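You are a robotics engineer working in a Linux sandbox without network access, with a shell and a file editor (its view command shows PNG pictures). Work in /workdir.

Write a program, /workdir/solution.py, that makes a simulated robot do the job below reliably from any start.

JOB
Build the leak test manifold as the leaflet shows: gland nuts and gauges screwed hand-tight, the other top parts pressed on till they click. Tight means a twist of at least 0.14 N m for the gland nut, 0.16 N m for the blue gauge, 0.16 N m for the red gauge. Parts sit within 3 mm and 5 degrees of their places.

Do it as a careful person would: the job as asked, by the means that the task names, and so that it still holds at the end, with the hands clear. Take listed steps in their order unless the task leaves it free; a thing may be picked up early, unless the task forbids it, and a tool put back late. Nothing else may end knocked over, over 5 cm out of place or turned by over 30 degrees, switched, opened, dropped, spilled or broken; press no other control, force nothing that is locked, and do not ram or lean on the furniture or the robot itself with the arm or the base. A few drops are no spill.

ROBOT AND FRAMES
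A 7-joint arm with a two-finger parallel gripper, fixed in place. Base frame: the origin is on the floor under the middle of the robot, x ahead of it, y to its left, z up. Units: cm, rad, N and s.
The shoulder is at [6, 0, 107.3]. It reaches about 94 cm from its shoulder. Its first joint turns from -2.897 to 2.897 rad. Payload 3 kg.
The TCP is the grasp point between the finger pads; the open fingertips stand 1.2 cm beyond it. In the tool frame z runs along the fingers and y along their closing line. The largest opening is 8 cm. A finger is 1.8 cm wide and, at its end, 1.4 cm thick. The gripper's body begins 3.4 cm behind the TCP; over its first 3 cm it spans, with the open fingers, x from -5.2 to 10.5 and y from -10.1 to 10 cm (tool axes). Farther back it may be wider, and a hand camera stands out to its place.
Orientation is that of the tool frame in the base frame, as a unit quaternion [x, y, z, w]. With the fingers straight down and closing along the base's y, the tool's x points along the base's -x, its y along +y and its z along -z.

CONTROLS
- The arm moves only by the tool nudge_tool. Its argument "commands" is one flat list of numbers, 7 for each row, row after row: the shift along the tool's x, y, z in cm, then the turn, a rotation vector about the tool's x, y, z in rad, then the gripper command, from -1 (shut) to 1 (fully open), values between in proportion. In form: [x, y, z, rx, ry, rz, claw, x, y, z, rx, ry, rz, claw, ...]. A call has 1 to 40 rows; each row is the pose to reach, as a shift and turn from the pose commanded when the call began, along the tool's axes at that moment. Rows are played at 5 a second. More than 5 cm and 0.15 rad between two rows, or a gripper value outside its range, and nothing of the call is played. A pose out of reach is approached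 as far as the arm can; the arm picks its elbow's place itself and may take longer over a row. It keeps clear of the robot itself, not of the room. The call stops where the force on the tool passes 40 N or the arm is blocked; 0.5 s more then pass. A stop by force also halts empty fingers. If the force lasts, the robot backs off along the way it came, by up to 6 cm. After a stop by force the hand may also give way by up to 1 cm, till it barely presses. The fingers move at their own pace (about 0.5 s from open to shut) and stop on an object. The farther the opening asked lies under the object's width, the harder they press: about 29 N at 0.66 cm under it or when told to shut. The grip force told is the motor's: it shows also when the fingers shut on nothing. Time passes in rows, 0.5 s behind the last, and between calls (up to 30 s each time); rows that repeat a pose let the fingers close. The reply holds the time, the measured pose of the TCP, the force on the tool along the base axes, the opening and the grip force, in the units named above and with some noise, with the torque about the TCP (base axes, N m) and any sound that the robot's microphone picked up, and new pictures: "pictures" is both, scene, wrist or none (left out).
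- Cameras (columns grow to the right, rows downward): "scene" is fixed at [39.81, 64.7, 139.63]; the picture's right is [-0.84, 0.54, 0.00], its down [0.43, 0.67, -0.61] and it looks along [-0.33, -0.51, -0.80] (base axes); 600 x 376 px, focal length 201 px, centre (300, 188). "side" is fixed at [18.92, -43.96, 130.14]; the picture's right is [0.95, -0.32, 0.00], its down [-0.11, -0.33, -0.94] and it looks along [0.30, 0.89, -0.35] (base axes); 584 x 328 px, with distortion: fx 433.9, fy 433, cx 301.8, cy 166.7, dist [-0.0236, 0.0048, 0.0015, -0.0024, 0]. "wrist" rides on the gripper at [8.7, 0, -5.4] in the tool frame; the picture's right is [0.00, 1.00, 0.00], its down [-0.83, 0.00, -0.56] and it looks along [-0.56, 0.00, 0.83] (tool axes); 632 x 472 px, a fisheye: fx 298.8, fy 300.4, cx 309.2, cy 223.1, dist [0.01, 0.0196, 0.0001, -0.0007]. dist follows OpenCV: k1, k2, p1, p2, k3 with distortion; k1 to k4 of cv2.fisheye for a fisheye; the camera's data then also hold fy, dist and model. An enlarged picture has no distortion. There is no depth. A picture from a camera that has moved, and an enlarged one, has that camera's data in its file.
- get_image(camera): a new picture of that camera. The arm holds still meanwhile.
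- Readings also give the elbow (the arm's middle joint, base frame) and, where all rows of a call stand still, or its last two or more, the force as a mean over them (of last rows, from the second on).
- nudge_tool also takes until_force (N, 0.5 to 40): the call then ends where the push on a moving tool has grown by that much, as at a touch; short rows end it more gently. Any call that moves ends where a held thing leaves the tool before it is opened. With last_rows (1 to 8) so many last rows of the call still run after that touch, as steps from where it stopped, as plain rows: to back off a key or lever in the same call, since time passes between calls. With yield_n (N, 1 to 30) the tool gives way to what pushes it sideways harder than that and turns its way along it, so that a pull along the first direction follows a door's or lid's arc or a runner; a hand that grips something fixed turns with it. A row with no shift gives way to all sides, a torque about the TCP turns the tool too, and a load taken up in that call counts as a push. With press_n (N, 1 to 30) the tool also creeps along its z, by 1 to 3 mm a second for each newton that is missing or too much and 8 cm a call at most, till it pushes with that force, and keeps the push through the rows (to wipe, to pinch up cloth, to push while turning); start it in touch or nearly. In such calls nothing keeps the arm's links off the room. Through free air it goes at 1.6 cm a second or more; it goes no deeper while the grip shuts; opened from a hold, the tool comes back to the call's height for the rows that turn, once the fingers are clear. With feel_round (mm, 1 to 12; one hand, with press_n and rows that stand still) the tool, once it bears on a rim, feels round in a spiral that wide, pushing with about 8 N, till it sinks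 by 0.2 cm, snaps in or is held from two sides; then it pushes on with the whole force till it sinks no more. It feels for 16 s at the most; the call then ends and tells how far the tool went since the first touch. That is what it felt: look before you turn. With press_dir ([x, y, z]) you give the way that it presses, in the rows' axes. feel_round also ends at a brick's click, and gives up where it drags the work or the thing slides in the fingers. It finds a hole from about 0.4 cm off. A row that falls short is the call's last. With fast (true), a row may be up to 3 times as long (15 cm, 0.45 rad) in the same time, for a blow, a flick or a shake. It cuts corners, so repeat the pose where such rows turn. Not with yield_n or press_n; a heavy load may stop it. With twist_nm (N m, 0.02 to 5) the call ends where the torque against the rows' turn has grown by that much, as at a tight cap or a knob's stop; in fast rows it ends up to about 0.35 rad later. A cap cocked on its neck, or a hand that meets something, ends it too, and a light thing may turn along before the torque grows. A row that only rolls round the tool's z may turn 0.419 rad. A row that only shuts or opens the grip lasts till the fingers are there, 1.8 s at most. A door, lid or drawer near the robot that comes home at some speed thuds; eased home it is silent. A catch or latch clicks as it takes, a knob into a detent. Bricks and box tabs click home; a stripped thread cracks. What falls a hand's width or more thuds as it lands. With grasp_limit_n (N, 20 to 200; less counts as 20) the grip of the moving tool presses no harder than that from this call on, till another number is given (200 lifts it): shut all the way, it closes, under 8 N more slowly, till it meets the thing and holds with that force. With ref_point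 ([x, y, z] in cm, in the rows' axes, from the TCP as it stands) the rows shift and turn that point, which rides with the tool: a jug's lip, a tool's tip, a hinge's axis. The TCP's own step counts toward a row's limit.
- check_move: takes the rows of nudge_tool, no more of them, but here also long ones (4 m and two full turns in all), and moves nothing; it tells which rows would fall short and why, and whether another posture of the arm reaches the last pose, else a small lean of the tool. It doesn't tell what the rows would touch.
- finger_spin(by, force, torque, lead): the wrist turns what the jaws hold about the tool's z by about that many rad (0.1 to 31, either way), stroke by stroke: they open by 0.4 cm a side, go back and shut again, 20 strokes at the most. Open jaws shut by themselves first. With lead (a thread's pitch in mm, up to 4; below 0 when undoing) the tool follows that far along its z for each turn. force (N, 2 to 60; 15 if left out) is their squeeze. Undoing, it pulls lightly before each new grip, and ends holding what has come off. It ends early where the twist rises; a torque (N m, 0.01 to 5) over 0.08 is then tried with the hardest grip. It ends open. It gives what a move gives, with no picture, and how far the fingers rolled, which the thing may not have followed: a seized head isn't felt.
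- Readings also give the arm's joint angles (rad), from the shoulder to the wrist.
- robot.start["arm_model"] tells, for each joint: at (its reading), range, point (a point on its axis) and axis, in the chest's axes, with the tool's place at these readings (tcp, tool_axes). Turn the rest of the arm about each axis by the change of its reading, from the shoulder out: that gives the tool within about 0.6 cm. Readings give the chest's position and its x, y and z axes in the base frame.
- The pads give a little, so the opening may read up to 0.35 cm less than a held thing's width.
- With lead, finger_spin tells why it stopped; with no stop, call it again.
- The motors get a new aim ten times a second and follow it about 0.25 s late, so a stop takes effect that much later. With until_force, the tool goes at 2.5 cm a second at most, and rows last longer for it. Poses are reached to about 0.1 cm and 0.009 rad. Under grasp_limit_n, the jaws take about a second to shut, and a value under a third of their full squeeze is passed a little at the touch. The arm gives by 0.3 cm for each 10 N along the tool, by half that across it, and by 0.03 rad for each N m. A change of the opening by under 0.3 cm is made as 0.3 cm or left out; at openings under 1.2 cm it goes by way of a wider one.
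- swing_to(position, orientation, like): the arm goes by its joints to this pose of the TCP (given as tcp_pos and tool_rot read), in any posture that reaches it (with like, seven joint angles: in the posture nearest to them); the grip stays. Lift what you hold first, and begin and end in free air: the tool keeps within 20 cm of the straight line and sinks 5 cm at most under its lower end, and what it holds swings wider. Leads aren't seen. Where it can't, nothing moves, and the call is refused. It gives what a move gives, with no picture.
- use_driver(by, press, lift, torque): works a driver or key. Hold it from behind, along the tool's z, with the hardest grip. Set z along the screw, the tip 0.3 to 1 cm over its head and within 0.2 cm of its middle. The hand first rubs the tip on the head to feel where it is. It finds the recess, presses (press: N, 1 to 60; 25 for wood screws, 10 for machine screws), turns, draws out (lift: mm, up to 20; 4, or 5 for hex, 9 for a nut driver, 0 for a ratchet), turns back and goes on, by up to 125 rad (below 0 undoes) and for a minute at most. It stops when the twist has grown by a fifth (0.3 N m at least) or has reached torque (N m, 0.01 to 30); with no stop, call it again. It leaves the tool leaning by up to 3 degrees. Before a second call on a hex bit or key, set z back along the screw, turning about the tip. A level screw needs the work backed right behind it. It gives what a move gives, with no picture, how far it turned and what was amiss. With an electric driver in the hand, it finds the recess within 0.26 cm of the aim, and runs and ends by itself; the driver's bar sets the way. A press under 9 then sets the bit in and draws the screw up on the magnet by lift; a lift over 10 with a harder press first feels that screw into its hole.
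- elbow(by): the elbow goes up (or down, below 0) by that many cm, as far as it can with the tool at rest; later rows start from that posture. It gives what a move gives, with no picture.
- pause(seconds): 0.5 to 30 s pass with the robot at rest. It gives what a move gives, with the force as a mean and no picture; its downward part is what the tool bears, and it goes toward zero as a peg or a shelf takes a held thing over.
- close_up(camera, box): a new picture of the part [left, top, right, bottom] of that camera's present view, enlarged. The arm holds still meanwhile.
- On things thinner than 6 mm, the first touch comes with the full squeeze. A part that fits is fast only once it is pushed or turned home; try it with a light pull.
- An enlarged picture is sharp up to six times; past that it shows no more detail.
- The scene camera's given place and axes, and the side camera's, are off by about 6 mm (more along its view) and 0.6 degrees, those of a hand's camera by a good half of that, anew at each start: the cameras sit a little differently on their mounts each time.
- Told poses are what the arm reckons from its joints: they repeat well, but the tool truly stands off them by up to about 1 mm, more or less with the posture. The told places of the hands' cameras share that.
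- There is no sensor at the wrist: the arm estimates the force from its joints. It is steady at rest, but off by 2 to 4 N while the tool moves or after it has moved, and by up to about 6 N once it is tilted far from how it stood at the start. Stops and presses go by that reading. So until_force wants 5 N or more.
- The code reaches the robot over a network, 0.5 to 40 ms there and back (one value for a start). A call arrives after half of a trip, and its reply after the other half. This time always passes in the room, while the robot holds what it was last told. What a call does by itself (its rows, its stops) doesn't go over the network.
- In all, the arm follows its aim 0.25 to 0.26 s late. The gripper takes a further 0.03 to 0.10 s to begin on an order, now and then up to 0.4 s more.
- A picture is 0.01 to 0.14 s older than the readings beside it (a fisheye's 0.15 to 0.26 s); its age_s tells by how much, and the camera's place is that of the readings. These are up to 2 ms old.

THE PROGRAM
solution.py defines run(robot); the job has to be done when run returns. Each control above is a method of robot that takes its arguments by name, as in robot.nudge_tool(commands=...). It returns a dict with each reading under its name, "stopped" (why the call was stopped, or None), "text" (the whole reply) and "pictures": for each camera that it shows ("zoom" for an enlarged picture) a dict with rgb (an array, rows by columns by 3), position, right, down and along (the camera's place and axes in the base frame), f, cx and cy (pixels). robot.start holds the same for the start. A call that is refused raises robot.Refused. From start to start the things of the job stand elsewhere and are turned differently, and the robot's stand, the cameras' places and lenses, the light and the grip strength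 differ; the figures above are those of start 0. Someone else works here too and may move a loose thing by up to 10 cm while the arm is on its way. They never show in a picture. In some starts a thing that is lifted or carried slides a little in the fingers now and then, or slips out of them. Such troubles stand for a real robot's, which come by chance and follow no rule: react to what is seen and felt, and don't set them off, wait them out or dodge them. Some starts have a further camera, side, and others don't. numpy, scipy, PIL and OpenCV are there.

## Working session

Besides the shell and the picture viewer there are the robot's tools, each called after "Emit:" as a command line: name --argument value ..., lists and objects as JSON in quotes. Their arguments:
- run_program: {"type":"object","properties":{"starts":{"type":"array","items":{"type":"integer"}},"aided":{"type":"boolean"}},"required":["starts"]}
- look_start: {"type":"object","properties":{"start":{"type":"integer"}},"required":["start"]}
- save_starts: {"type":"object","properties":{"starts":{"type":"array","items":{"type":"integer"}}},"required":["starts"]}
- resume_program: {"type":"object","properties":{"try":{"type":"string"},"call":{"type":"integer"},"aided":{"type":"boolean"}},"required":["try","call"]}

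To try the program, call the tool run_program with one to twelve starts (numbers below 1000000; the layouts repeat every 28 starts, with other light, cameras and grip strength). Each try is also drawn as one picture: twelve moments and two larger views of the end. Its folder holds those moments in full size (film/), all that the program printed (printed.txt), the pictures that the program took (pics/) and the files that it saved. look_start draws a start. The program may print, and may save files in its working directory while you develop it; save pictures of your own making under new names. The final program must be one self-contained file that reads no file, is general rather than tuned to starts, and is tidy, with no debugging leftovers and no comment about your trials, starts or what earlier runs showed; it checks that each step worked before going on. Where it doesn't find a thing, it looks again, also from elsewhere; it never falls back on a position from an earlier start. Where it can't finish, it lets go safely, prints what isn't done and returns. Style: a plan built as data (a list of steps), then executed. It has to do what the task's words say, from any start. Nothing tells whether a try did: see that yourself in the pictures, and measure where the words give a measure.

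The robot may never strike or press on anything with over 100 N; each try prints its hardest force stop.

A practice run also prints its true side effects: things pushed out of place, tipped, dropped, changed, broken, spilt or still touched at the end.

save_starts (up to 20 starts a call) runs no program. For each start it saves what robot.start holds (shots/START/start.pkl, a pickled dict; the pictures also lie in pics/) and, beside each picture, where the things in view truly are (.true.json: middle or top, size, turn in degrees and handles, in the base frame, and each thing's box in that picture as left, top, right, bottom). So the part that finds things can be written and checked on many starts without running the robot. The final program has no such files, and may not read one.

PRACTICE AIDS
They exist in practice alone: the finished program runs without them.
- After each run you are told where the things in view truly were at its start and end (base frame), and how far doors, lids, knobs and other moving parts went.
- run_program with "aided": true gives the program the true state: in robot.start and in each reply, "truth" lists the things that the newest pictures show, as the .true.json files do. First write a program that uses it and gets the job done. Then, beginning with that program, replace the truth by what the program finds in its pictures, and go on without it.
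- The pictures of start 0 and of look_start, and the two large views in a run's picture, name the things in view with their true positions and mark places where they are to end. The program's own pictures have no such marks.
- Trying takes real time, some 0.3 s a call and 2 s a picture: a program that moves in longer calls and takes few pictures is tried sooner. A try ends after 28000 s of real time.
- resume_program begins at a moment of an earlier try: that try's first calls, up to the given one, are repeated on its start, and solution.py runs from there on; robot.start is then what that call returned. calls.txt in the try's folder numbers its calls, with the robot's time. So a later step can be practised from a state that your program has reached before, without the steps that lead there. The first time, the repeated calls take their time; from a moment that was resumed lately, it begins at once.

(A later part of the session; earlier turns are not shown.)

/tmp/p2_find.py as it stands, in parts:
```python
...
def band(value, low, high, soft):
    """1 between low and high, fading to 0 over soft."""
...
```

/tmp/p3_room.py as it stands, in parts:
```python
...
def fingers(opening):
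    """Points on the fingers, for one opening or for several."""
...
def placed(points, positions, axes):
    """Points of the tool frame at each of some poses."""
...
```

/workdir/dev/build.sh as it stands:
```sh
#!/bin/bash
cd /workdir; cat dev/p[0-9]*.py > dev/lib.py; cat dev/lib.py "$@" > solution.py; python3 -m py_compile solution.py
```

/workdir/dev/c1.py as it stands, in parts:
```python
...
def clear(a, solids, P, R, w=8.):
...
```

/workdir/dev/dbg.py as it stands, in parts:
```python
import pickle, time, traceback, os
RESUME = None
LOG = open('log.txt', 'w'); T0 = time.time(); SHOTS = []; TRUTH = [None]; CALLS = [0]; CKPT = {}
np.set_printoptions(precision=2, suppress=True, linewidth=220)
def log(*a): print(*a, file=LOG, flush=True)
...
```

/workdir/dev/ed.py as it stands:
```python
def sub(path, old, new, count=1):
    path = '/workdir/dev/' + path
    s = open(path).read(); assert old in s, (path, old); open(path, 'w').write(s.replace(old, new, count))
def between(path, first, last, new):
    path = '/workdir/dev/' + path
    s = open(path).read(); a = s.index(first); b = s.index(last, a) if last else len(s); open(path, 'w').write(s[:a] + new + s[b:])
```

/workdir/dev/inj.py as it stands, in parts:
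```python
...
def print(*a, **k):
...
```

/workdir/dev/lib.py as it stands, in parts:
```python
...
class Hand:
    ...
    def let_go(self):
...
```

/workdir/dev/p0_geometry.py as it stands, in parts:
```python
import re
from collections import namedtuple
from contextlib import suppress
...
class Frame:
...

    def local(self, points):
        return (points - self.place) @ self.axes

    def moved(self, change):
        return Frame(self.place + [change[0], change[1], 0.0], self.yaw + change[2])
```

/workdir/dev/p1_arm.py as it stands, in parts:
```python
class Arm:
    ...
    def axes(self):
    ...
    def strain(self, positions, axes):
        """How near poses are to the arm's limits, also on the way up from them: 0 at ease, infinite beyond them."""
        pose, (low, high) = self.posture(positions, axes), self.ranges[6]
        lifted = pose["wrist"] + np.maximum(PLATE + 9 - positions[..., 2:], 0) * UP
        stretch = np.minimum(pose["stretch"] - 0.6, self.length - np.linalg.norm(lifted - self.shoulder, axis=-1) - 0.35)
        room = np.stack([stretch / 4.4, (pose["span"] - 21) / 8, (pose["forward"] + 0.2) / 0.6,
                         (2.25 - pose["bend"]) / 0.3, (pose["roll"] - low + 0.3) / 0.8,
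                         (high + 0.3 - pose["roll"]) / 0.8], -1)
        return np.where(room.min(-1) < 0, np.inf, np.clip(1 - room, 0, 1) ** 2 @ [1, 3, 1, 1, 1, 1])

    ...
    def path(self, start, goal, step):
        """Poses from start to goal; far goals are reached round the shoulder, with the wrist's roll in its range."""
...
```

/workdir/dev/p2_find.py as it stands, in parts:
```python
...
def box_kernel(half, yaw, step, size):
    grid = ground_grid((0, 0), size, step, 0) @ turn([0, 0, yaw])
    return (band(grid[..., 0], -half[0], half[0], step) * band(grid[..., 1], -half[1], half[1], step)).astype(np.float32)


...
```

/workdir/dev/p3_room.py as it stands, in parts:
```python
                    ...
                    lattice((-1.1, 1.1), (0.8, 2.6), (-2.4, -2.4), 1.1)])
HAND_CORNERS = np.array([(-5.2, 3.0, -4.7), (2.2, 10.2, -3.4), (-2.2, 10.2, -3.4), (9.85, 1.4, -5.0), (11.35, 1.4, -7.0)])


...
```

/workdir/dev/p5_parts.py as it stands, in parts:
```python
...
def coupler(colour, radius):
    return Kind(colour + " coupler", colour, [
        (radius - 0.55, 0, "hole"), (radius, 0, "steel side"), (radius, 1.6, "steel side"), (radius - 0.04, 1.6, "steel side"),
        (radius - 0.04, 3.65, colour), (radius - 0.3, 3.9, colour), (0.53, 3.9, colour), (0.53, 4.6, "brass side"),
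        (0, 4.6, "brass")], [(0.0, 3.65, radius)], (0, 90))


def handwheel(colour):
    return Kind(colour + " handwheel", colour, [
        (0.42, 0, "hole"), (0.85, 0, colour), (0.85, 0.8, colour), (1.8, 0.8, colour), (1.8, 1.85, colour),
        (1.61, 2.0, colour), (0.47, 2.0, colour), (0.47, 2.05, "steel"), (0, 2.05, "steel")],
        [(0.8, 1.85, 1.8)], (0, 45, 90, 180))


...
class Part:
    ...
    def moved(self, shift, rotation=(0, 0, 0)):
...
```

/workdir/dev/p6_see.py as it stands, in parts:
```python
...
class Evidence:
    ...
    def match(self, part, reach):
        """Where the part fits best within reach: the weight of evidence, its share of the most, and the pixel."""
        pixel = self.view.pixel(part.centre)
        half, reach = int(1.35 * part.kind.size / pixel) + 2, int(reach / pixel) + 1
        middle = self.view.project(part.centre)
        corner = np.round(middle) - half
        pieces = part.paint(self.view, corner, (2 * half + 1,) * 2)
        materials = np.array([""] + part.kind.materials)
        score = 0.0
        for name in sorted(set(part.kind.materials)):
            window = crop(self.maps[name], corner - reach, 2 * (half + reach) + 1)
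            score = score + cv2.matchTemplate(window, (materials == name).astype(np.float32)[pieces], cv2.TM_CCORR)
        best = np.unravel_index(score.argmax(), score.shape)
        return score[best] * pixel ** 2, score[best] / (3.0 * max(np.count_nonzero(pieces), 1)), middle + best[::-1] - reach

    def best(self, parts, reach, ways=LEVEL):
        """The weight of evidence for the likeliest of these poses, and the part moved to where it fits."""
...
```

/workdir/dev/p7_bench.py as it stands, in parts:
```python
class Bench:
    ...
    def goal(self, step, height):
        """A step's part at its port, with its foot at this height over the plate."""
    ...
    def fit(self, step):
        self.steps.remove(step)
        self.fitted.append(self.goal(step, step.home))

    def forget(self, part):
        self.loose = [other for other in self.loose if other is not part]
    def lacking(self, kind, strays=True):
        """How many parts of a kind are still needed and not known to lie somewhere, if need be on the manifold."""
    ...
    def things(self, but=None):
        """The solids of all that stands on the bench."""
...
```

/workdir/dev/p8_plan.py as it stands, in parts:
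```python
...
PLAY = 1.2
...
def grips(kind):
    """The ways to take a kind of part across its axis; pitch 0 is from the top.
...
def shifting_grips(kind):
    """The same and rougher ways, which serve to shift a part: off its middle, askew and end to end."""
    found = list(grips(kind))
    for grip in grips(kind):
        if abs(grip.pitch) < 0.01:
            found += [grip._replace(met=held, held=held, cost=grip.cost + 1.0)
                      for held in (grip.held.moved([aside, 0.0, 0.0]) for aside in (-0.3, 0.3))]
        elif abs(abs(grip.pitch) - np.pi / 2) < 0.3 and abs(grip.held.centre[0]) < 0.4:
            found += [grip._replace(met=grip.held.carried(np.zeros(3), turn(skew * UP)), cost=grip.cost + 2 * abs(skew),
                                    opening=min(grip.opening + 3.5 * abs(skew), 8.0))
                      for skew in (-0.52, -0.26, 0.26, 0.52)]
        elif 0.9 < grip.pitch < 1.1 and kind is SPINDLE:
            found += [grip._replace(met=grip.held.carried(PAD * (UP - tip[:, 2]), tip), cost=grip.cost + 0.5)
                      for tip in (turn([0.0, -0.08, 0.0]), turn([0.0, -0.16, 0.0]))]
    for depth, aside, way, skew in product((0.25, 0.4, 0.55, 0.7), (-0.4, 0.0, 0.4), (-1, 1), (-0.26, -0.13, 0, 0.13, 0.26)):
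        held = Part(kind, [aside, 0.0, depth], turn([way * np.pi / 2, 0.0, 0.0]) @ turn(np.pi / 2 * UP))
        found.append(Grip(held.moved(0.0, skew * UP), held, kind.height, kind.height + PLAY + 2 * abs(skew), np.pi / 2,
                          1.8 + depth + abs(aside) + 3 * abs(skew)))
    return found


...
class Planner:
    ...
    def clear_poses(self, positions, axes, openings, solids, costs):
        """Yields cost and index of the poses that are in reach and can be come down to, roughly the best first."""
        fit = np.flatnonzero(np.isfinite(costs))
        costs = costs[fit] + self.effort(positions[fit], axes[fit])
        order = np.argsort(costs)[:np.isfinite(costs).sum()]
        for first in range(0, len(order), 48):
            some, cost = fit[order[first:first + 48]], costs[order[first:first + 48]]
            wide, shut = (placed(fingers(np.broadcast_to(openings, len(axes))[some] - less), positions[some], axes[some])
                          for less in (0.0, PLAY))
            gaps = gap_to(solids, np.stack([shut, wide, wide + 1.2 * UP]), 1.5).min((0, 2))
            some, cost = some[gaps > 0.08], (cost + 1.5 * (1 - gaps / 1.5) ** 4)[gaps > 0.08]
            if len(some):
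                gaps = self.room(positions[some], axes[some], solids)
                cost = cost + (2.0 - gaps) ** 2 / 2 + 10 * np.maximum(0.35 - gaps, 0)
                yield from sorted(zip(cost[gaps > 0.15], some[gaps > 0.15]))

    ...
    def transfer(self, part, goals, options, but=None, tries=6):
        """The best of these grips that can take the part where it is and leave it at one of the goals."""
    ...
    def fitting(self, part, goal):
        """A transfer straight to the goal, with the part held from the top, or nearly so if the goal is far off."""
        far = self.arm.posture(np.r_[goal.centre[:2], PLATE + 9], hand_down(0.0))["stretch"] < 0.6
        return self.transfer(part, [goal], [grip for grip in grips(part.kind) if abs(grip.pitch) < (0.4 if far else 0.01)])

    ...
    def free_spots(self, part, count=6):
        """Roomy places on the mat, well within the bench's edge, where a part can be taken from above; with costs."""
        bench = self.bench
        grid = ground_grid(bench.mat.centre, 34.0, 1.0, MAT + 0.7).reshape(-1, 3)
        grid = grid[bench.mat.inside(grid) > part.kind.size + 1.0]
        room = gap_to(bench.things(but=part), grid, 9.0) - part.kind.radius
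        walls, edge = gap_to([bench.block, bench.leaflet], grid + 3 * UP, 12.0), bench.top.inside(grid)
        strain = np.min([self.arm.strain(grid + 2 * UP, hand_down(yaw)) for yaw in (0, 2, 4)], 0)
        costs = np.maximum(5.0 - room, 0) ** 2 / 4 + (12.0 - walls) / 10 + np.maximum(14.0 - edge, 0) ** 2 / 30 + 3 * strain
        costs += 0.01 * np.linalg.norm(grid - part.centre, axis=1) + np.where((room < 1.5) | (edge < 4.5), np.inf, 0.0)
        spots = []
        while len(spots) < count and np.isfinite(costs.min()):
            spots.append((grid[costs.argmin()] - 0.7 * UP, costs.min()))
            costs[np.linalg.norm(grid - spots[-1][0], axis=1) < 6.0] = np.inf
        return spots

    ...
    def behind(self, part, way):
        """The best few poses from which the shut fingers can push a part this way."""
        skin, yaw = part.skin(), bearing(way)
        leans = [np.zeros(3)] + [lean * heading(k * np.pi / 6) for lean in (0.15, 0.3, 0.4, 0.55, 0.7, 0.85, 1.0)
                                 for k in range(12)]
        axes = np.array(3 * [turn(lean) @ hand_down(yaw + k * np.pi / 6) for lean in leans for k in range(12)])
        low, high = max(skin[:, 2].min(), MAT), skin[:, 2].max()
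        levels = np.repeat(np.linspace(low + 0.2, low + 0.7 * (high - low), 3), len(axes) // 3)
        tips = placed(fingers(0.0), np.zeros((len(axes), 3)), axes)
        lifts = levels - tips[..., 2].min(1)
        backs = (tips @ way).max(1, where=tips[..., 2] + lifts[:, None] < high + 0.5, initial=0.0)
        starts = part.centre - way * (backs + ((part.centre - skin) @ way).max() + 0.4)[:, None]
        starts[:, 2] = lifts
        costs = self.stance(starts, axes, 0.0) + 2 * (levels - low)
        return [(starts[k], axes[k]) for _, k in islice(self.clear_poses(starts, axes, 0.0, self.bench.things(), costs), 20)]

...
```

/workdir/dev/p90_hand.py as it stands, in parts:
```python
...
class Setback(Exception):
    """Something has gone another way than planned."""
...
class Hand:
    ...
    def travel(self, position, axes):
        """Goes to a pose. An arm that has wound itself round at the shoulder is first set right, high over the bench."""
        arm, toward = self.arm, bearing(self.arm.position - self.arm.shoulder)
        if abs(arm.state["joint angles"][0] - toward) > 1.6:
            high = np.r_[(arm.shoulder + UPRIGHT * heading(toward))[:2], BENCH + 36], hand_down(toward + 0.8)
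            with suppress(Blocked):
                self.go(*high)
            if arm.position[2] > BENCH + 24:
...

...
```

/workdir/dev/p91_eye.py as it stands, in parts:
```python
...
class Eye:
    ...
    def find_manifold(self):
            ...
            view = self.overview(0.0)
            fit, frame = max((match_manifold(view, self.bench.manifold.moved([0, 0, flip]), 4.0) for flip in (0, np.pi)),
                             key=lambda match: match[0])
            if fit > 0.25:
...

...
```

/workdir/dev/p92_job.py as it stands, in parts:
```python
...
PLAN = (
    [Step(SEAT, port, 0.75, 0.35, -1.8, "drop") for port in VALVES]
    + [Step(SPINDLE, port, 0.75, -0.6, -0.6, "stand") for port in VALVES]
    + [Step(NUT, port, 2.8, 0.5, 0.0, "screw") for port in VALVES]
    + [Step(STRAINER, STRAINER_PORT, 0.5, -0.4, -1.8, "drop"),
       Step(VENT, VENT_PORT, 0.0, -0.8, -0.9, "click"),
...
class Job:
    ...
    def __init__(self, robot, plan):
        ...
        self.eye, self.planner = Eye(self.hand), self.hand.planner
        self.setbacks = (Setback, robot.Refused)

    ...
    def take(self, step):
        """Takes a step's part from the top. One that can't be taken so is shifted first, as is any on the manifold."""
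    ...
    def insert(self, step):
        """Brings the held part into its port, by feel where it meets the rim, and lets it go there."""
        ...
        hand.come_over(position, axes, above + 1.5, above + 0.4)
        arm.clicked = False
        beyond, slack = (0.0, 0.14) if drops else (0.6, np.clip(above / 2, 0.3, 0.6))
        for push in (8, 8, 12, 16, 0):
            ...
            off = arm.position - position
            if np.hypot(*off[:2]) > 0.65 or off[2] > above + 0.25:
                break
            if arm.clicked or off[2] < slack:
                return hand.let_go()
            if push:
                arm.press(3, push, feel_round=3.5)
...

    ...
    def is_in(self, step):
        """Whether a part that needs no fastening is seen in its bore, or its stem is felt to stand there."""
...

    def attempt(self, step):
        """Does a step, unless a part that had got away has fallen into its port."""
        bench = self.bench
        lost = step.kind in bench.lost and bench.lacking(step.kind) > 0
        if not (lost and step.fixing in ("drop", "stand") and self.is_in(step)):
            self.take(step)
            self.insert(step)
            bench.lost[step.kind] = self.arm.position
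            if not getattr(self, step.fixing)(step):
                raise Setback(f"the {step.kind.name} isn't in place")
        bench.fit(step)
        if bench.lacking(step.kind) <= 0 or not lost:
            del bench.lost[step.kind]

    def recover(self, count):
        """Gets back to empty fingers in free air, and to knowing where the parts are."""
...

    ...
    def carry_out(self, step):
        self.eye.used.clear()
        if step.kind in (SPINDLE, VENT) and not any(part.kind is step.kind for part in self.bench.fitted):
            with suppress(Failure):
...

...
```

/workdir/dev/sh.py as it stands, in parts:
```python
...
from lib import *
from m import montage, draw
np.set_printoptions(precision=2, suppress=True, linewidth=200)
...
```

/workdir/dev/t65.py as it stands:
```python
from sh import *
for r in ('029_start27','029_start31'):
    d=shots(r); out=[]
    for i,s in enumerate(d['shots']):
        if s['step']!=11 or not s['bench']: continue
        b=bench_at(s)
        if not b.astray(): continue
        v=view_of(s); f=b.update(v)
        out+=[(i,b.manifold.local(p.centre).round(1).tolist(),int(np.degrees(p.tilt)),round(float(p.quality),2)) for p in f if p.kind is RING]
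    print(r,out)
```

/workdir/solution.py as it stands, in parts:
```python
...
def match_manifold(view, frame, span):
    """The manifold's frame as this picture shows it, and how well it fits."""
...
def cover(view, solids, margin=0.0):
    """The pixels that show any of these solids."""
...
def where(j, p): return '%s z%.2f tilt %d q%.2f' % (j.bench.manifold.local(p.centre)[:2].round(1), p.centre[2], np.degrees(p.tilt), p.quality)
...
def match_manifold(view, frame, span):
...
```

```bash
cd /workdir/dev; cat > /tmp/e.py <<'E'
import sys; sys.path.insert(0,'/workdir/dev')
from ed import *
sub('p0_geometry.py','import re\n','''"""Builds the leak test manifold as its leaflet shows.

The hand's camera finds the manifold and the loose parts. PLAN lists the steps in the leaflet's order. For each, the
part is taken from above (after being stood up, if need be), brought into its port by feel, fastened and checked.
Lengths are in cm. On the bench, u runs along the manifold toward the rack and v across it toward the leaflet.
"""
import re
''')
sub('p1_arm.py','''        stretch = np.minimum(pose["stretch"] - 0.6, self.length - np.linalg.norm(lifted - self.shoulder, axis=-1) - 0.35)
''','''        spare = self.length - np.linalg.norm(lifted - self.shoulder, axis=-1)
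        stretch = np.minimum(pose["stretch"] - 0.6, spare - 0.35)
''')
sub('p2_find.py','''    return (band(grid[..., 0], -half[0], half[0], step) * band(grid[..., 1], -half[1], half[1], step)).astype(np.float32)''',
'''    return band(grid[..., :2], np.negative(half), half, step).prod(-1).astype(np.float32)''')
sub('p3_room.py','''HAND_CORNERS = np.array([(-5.2, 3.0, -4.7), (2.2, 10.2, -3.4), (-2.2, 10.2, -3.4), (9.85, 1.4, -5.0), (11.35, 1.4, -7.0)])''',
'''HAND_CORNERS = np.array([(-5.2, 3.0, -4.7), (2.2, 10.2, -3.4), (-2.2, 10.2, -3.4),
                         (9.85, 1.4, -5.0), (11.35, 1.4, -7.0)])''')
between('p5_parts.py','''        (radius - 0.55, 0, "hole")''','''def handwheel''','''        (radius - 0.55, 0, "hole"), (radius, 0, "steel side"), (radius, 1.6, "steel side"),
        (radius - 0.04, 1.6, "steel side"), (radius - 0.04, 3.65, colour), (radius - 0.3, 3.9, colour),
        (0.53, 3.9, colour), (0.53, 4.6, "brass side"), (0, 4.6, "brass")], [(0.0, 3.65, radius)], (0, 90))


''')
sub('p6_see.py','''        return score[best] * pixel ** 2, score[best] / (3.0 * max(np.count_nonzero(pieces), 1)), middle + best[::-1] - reach''',
'''        most = 3.0 * max(np.count_nonzero(pieces), 1)
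        return score[best] * pixel ** 2, score[best] / most, middle + best[::-1] - reach''')
sub('p8_plan.py','''    for depth, aside, way, skew in product((0.25, 0.4, 0.55, 0.7), (-0.4, 0.0, 0.4), (-1, 1), (-0.26, -0.13, 0, 0.13, 0.26)):''',
'''    for depth, aside, way, skew in product((0.25, 0.4, 0.55, 0.7), (-0.4, 0.0, 0.4), (-1, 1), 0.13 * np.arange(-2, 3)):''')
sub('p8_plan.py','''            wide, shut = (placed(fingers(np.broadcast_to(openings, len(axes))[some] - less), positions[some], axes[some])
                          for less in (0.0, PLAY))''','''            widths = np.broadcast_to(openings, len(axes))[some]
            wide, shut = (placed(fingers(widths - less), positions[some], axes[some]) for less in (0.0, PLAY))''')
sub('p8_plan.py','''        return self.transfer(part, [goal], [grip for grip in grips(part.kind) if abs(grip.pitch) < (0.4 if far else 0.01)])''',
'''        options = [grip for grip in grips(part.kind) if abs(grip.pitch) < (0.4 if far else 0.01)]
        return self.transfer(part, [goal], options)''')
sub('p8_plan.py','''        costs = np.maximum(5.0 - room, 0) ** 2 / 4 + (12.0 - walls) / 10 + np.maximum(14.0 - edge, 0) ** 2 / 30 + 3 * strain
        costs += 0.01 * np.linalg.norm(grid - part.centre, axis=1) + np.where((room < 1.5) | (edge < 4.5), np.inf, 0.0)
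''','''        costs = np.maximum(5.0 - room, 0) ** 2 / 4 + (12.0 - walls) / 10 + np.maximum(14.0 - edge, 0) ** 2 / 30
        costs += 3 * strain + 0.01 * np.linalg.norm(grid - part.centre, axis=1)
        costs[(room < 1.5) | (edge < 4.5)] = np.inf
''')
sub('p8_plan.py','''        return [(starts[k], axes[k]) for _, k in islice(self.clear_poses(starts, axes, 0.0, self.bench.things(), costs), 20)]''',
'''        clear = self.clear_poses(starts, axes, 0.0, self.bench.things(), costs)
        return [(starts[k], axes[k]) for _, k in islice(clear, 20)]''')
sub('p90_hand.py','''"""Goes to a pose. An arm that has wound itself round at the shoulder is first set right, high over the bench."""''',
'''"""Goes to a pose. An arm that is wound round at the shoulder is first set right, high over the bench."""''')
sub('p91_eye.py','''            fit, frame = max((match_manifold(view, self.bench.manifold.moved([0, 0, flip]), 4.0) for flip in (0, np.pi)),
                             key=lambda match: match[0])''','''            matches = [match_manifold(view, self.bench.manifold.moved([0, 0, flip]), 4.0) for flip in (0, np.pi)]
            fit, frame = max(matches, key=lambda match: match[0])''')
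sub('p92_job.py','''self.setbacks = (Setback, robot.Refused)''','''self.setbacks = (Setback, robot.Refused, ValueError)''')
sub('p92_job.py','''        arm.clicked = False
        beyond, slack''','''        beyond, slack''')
between('p92_job.py','    def attempt(','    def recover','''    def attempt(self, step):
        """Does a step, unless its part has already clicked home, or has got away and fallen into its port."""
        bench = self.bench
        lost = step.kind in bench.lost and bench.lacking(step.kind) > 0
        if not (self.arm.clicked or lost and step.fixing in ("drop", "stand") and self.is_in(step)):
            self.take(step)
            self.insert(step)
            bench.lost[step.kind] = self.arm.position
            if not getattr(self, step.fixing)(step):
                raise Setback(f"the {step.kind.name} isn't in place")
        bench.fit(step)
        if bench.lacking(step.kind) <= 0 or not lost:
            bench.lost.pop(step.kind, None)

''')
sub('p92_job.py','''        self.eye.used.clear()
''','''        self.eye.used, self.arm.clicked = [], False
''')
sub('p7_bench.py','''        self.fitted.append(self.goal(step, step.home))
''','''        self.fitted.append(self.goal(step, step.home))
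        self.loose = [part for part in self.loose if np.linalg.norm(part.centre - self.fitted[-1].centre) > 1.0]
''')
E
python3 /tmp/e.py; cd ..; dev/build.sh; awk 'length>120{print FILENAME":"FNR": "length}' dev/p[0-9]*.py; python3 - <<'E'
import ast,re,collections
src=open('/workdir/solution.py').read(); t=ast.parse(src)
words=collections.Counter(re.findall(r'[A-Za-z_]\w*',src))
for n in ast.walk(t):
    if isinstance(n,(ast.FunctionDef,ast.ClassDef)) and words[n.name]<2: print('def',n.name)
    if isinstance(n,ast.alias) and words[n.asname or n.name]<2: print('import',n.name)
    if isinstance(n,ast.Name) and isinstance(n.ctx,ast.Store) and words[n.id]<2: print('name',n.id)
    if isinstance(n,ast.Attribute) and isinstance(n.ctx,ast.Store) and words[n.attr]<2: print('attr',n.attr)
    if isinstance(n,ast.FunctionDef):
        st={x.id for x in ast.walk(n) if isinstance(x,ast.Name) and isinstance(x.ctx,ast.Store)}|{a.arg for a in n.args.args}
        ld={x.id for x in ast.walk(n) if isinstance(x,ast.Name) and isinstance(x.ctx,ast.Load)}
        if st-ld-{'_','self'}: print(n.name,st-ld-{'_','self'})
E
wc solution.py
```

```text
dev/p7_bench.py:111: 121
def local
explain {'image'}
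  1959  12590 103197 solution.py
```

```bash
cd /workdir/dev; cat > /tmp/e.py <<'E'
import sys; sys.path.insert(0,'/workdir/dev')
from ed import *
sub('p92_job.py','''        beyond, slack''','''        arm.clicked = False
        beyond, slack''')
sub('p92_job.py','''"""Does a step, unless its part has already clicked home, or has got away and fallen into its port."""''','''"""Does a step, unless a part that had got away has fallen into its port."""''')
sub('p92_job.py','''if not (self.arm.clicked or lost and step.fixing''','''if not (lost and step.fixing''')
sub('p92_job.py','''        self.eye.used, self.arm.clicked = [], False
''','''        self.eye.used.clear()
''')
sub('p92_job.py','''            if np.hypot(*off[:2]) > 0.65 or off[2] > above + 0.25:
                break
            if arm.clicked or off[2] < slack:
                return hand.let_go()
''','''            astray = np.hypot(*off[:2]) > 0.65 or off[2] > above + 0.25
            if arm.clicked or (off[2] < slack and not astray):
                return hand.let_go()
            if astray:
                break
''')
sub('p0_geometry.py','''    def local(self, points):
        return (points - self.place) @ self.axes

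''','')
sub('dbg.py','RESUME = None\n','RESUME = None\nFrame.local = lambda self, points: (points - self.place) @ self.axes\n')
sub('sh.py','from m import','Frame.local = lambda self, points: (points - self.place) @ self.axes\nfrom m import')
E
python3 /tmp/e.py; sed -n 104,116p p7_bench.py; cat p92_job.py | sed -n 60,95p
```

```text
    def round_strays(self, view):
        """The same for parts on the manifold."""
        inside = self.block.inside(ground_under(view, PLATE))
        holes = [Solid(self.manifold.at(port), np.eye(3), (0.65, 0.0)) for port in (VENT_PORT, *GAUGE_PORTS)]
        backgrounds = [("plate", inside > -0.1)]
        backgrounds += [(name, inside < 0.25) for name in ("mat", "wood", "paint", "blue", "steel", "steel side")]
        backgrounds += [(name, cover(view, self.bosses, 0.1)) for name in ("brass", "brass side", "steel", "steel side")]
        backgrounds += [(name, cover(view, holes, 0.1)) for name in ("steel", "steel side")]
        backgrounds += [(name, cover(view, part.solids, 0.15)) for part in self.fitted for name in part.kind.materials
                        if name != "black" or part.kind is RING]
        return ~cover(view, [self.box(0, 0, (14.5, 6.5), PLATE + 3.0)]), backgrounds

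            part = self.eye.inspect(strays[0]) if strays else self.eye.find(step.kind)
            if part is None:
                continue
            direct = not strays and not bench.on_plate(part) and hand.misses <= 2
            move = direct and self.planner.fitting(part, bench.goal(step, step.entry))
            if move:
                return hand.pick(part, move)
            self.free(part)
        raise Setback(f"no way to take the {step.kind.name}")

    def insert(self, step):
        """Brings the held part into its port, by feel where it meets the rim, and lets it go there."""
        arm, hand = self.arm, self.hand
        above, drops = step.mouth - step.entry, step.fixing == "drop"
        position, axes = hand.pose_for([self.bench.goal(step, step.entry)])
        hand.come_over(position, axes, above + 1.5, above + 0.4)
        arm.clicked = False
        beyond, slack = (0.0, 0.14) if drops else (0.6, np.clip(above / 2, 0.3, 0.6))
        for push in (8, 8, 12, 16, 0):
            touched = arm.clicked or hand.lower(np.r_[arm.position[:2], position[2] - beyond], axes)
            if not touched and not drops:
                raise Setback(f"the {step.kind.name} meets nothing in its port")
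            off = arm.position - position
            astray = np.hypot(*off[:2]) > 0.65 or off[2] > above + 0.25
            if arm.clicked or (off[2] < slack and not astray):
                return hand.let_go()
            if astray:
                break
            if push:
                arm.press(3, push, feel_round=3.5)
                hand.check()
        raise Setback(f"the {step.kind.name} doesn't go in")

    def over_top(self, step, height):
        """The hand's pose, upright and turned as it is, with the fingertips this far over a part's top."""
        tips = self.bench.goal(step, step.entry).centre + UP * (step.kind.height / 2 + height)
```

```bash
cd /workdir/dev; cat > /tmp/e.py <<'E'
import sys; sys.path.insert(0,'/workdir/dev')
from ed import *
sub('p7_bench.py','''        backgrounds += [(name, inside < 0.25) for name in ("mat", "wood", "paint", "blue", "steel", "steel side")]
        backgrounds += [(name, cover(view, self.bosses, 0.1)) for name in ("brass", "brass side", "steel", "steel side")]
        backgrounds += [(name, cover(view, holes, 0.1)) for name in ("steel", "steel side")]
''','''        backgrounds += [(name, inside < 0.25) for name in ("mat", "wood", "paint", "blue", *steel)]
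        backgrounds += [(name, cover(view, self.bosses, 0.1)) for name in ("brass", "brass side", *steel)]
        backgrounds += [(name, cover(view, holes, 0.1)) for name in steel]
''')
sub('p7_bench.py','''        backgrounds = [("plate", inside > -0.1)]
''','''        backgrounds, steel = [("plate", inside > -0.1)], ("steel", "steel side")
''')
E
python3 /tmp/e.py; cd ..; dev/build.sh; awk 'length>120' solution.py; cd dev; python3 t65.py; cd ..; mkdir -p final; cp solution.py final/v1.py; md5sum solution.py; grep -n -i "start\b\|trial\|debug\|truth\|open(" solution.py | head -40
```

```text
029_start27 [(53, [-0.8, -2.2, 1.9], 31, 0.39), (55, [-0.7, -2.4, 1.4], 31, 0.46), (59, [-0.8, -2.3, 1.4], 32, 0.4), (71, [-0.8, -2.4, 0.7], 3, 0.46), (72, [-0.7, -2.3, 1.9], 33, 0.44), (73, [-0.7, -2.1, 1.4], 33, 0.37)]
029_start31 [(30, [-12.9, 0.2, 0.7], 1, 0.43), (33, [-13.0, 0.0, 0.7], 1, 0.49), (40, [-12.8, 0.2, 0.7], 1, 0.52), (41, [-12.9, 0.1, 0.7], 0, 0.53), (54, [-12.9, 0.1, 0.7], 1, 0.58), (55, [-12.9, 0.0, 0.7], 1, 0.48), (56, [-13.0, 0.1, 0.7], 0, 0.42)]
d3cb86c2516e9b353ab1058be69165b9  solution.py
159:        self.state = robot.start
162:        model = robot.start["arm_model"]
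165:        self.shoulder = points[0] + robot.start["chest position"]
174:        self.lens = robot.start["pictures"]["wrist"]
231:    def path(self, start, goal, step):
232:        """Poses from start to goal; far goals are reached round the shoulder, with the wrist's roll in its range."""
233:        (p0, r0), (p1, r1) = start, goal
1369:        """Where the shut fingers start, how they are turned and how they go to push a part to a better place."""
1383:            for start, axes in starts(k) if snag < 0.15 and bench.top.inside(part.centre + shift) > 5.0 else []:
1384:                way = start + steps, np.tile(axes, (len(steps), 1, 1))
1387:                    return start, axes, shift
1390:    def route(self, start, goal, load):
1391:        """The poses to go through from start to goal: up, across and down, as low as is clear for the load's points."""
1393:        if np.hypot(*(goal[0] - start[0])[:2]) > 3.0:
1395:        lowest = min(start[0][2], goal[0][2])
1397:            first, last = ((np.r_[p[:2], max(p[2], height)], r) for p, r in (start, goal))
1589:    def shove(self, part, start, axes, shift):
1593:        self.come_over(start, axes, part.kind.size + 2.0, 0.0)
1594:        arm.move(start + shift, axes, 0.3, until_force=TOUCH + 5)
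1596:        self.bench.loose.append(part.moved(arm.position - start))
1645:        arm, views = self.arm, [View(picture) for picture in self.arm.robot.start["pictures"].values()]
```

```bash
cd /workdir && md5sum solution.py final/v1.py && wc -l solution.py && python -c "import ast;ast.parse(open('solution.py').read())" && ls runs | tail -20
```

```text
d3cb86c2516e9b353ab1058be69165b9  solution.py
d3cb86c2516e9b353ab1058be69165b9  final/v1.py
1958 solution.py
028_start24
028_start25
028_start26
029_start27
029_start31
029_start34
029_start36
029_start39
029_start47
029_start48
029_start51
030_start56
030_start57
030_start58
030_start59
030_start60
030_start62
030_start64
030_start79
031_start79
```

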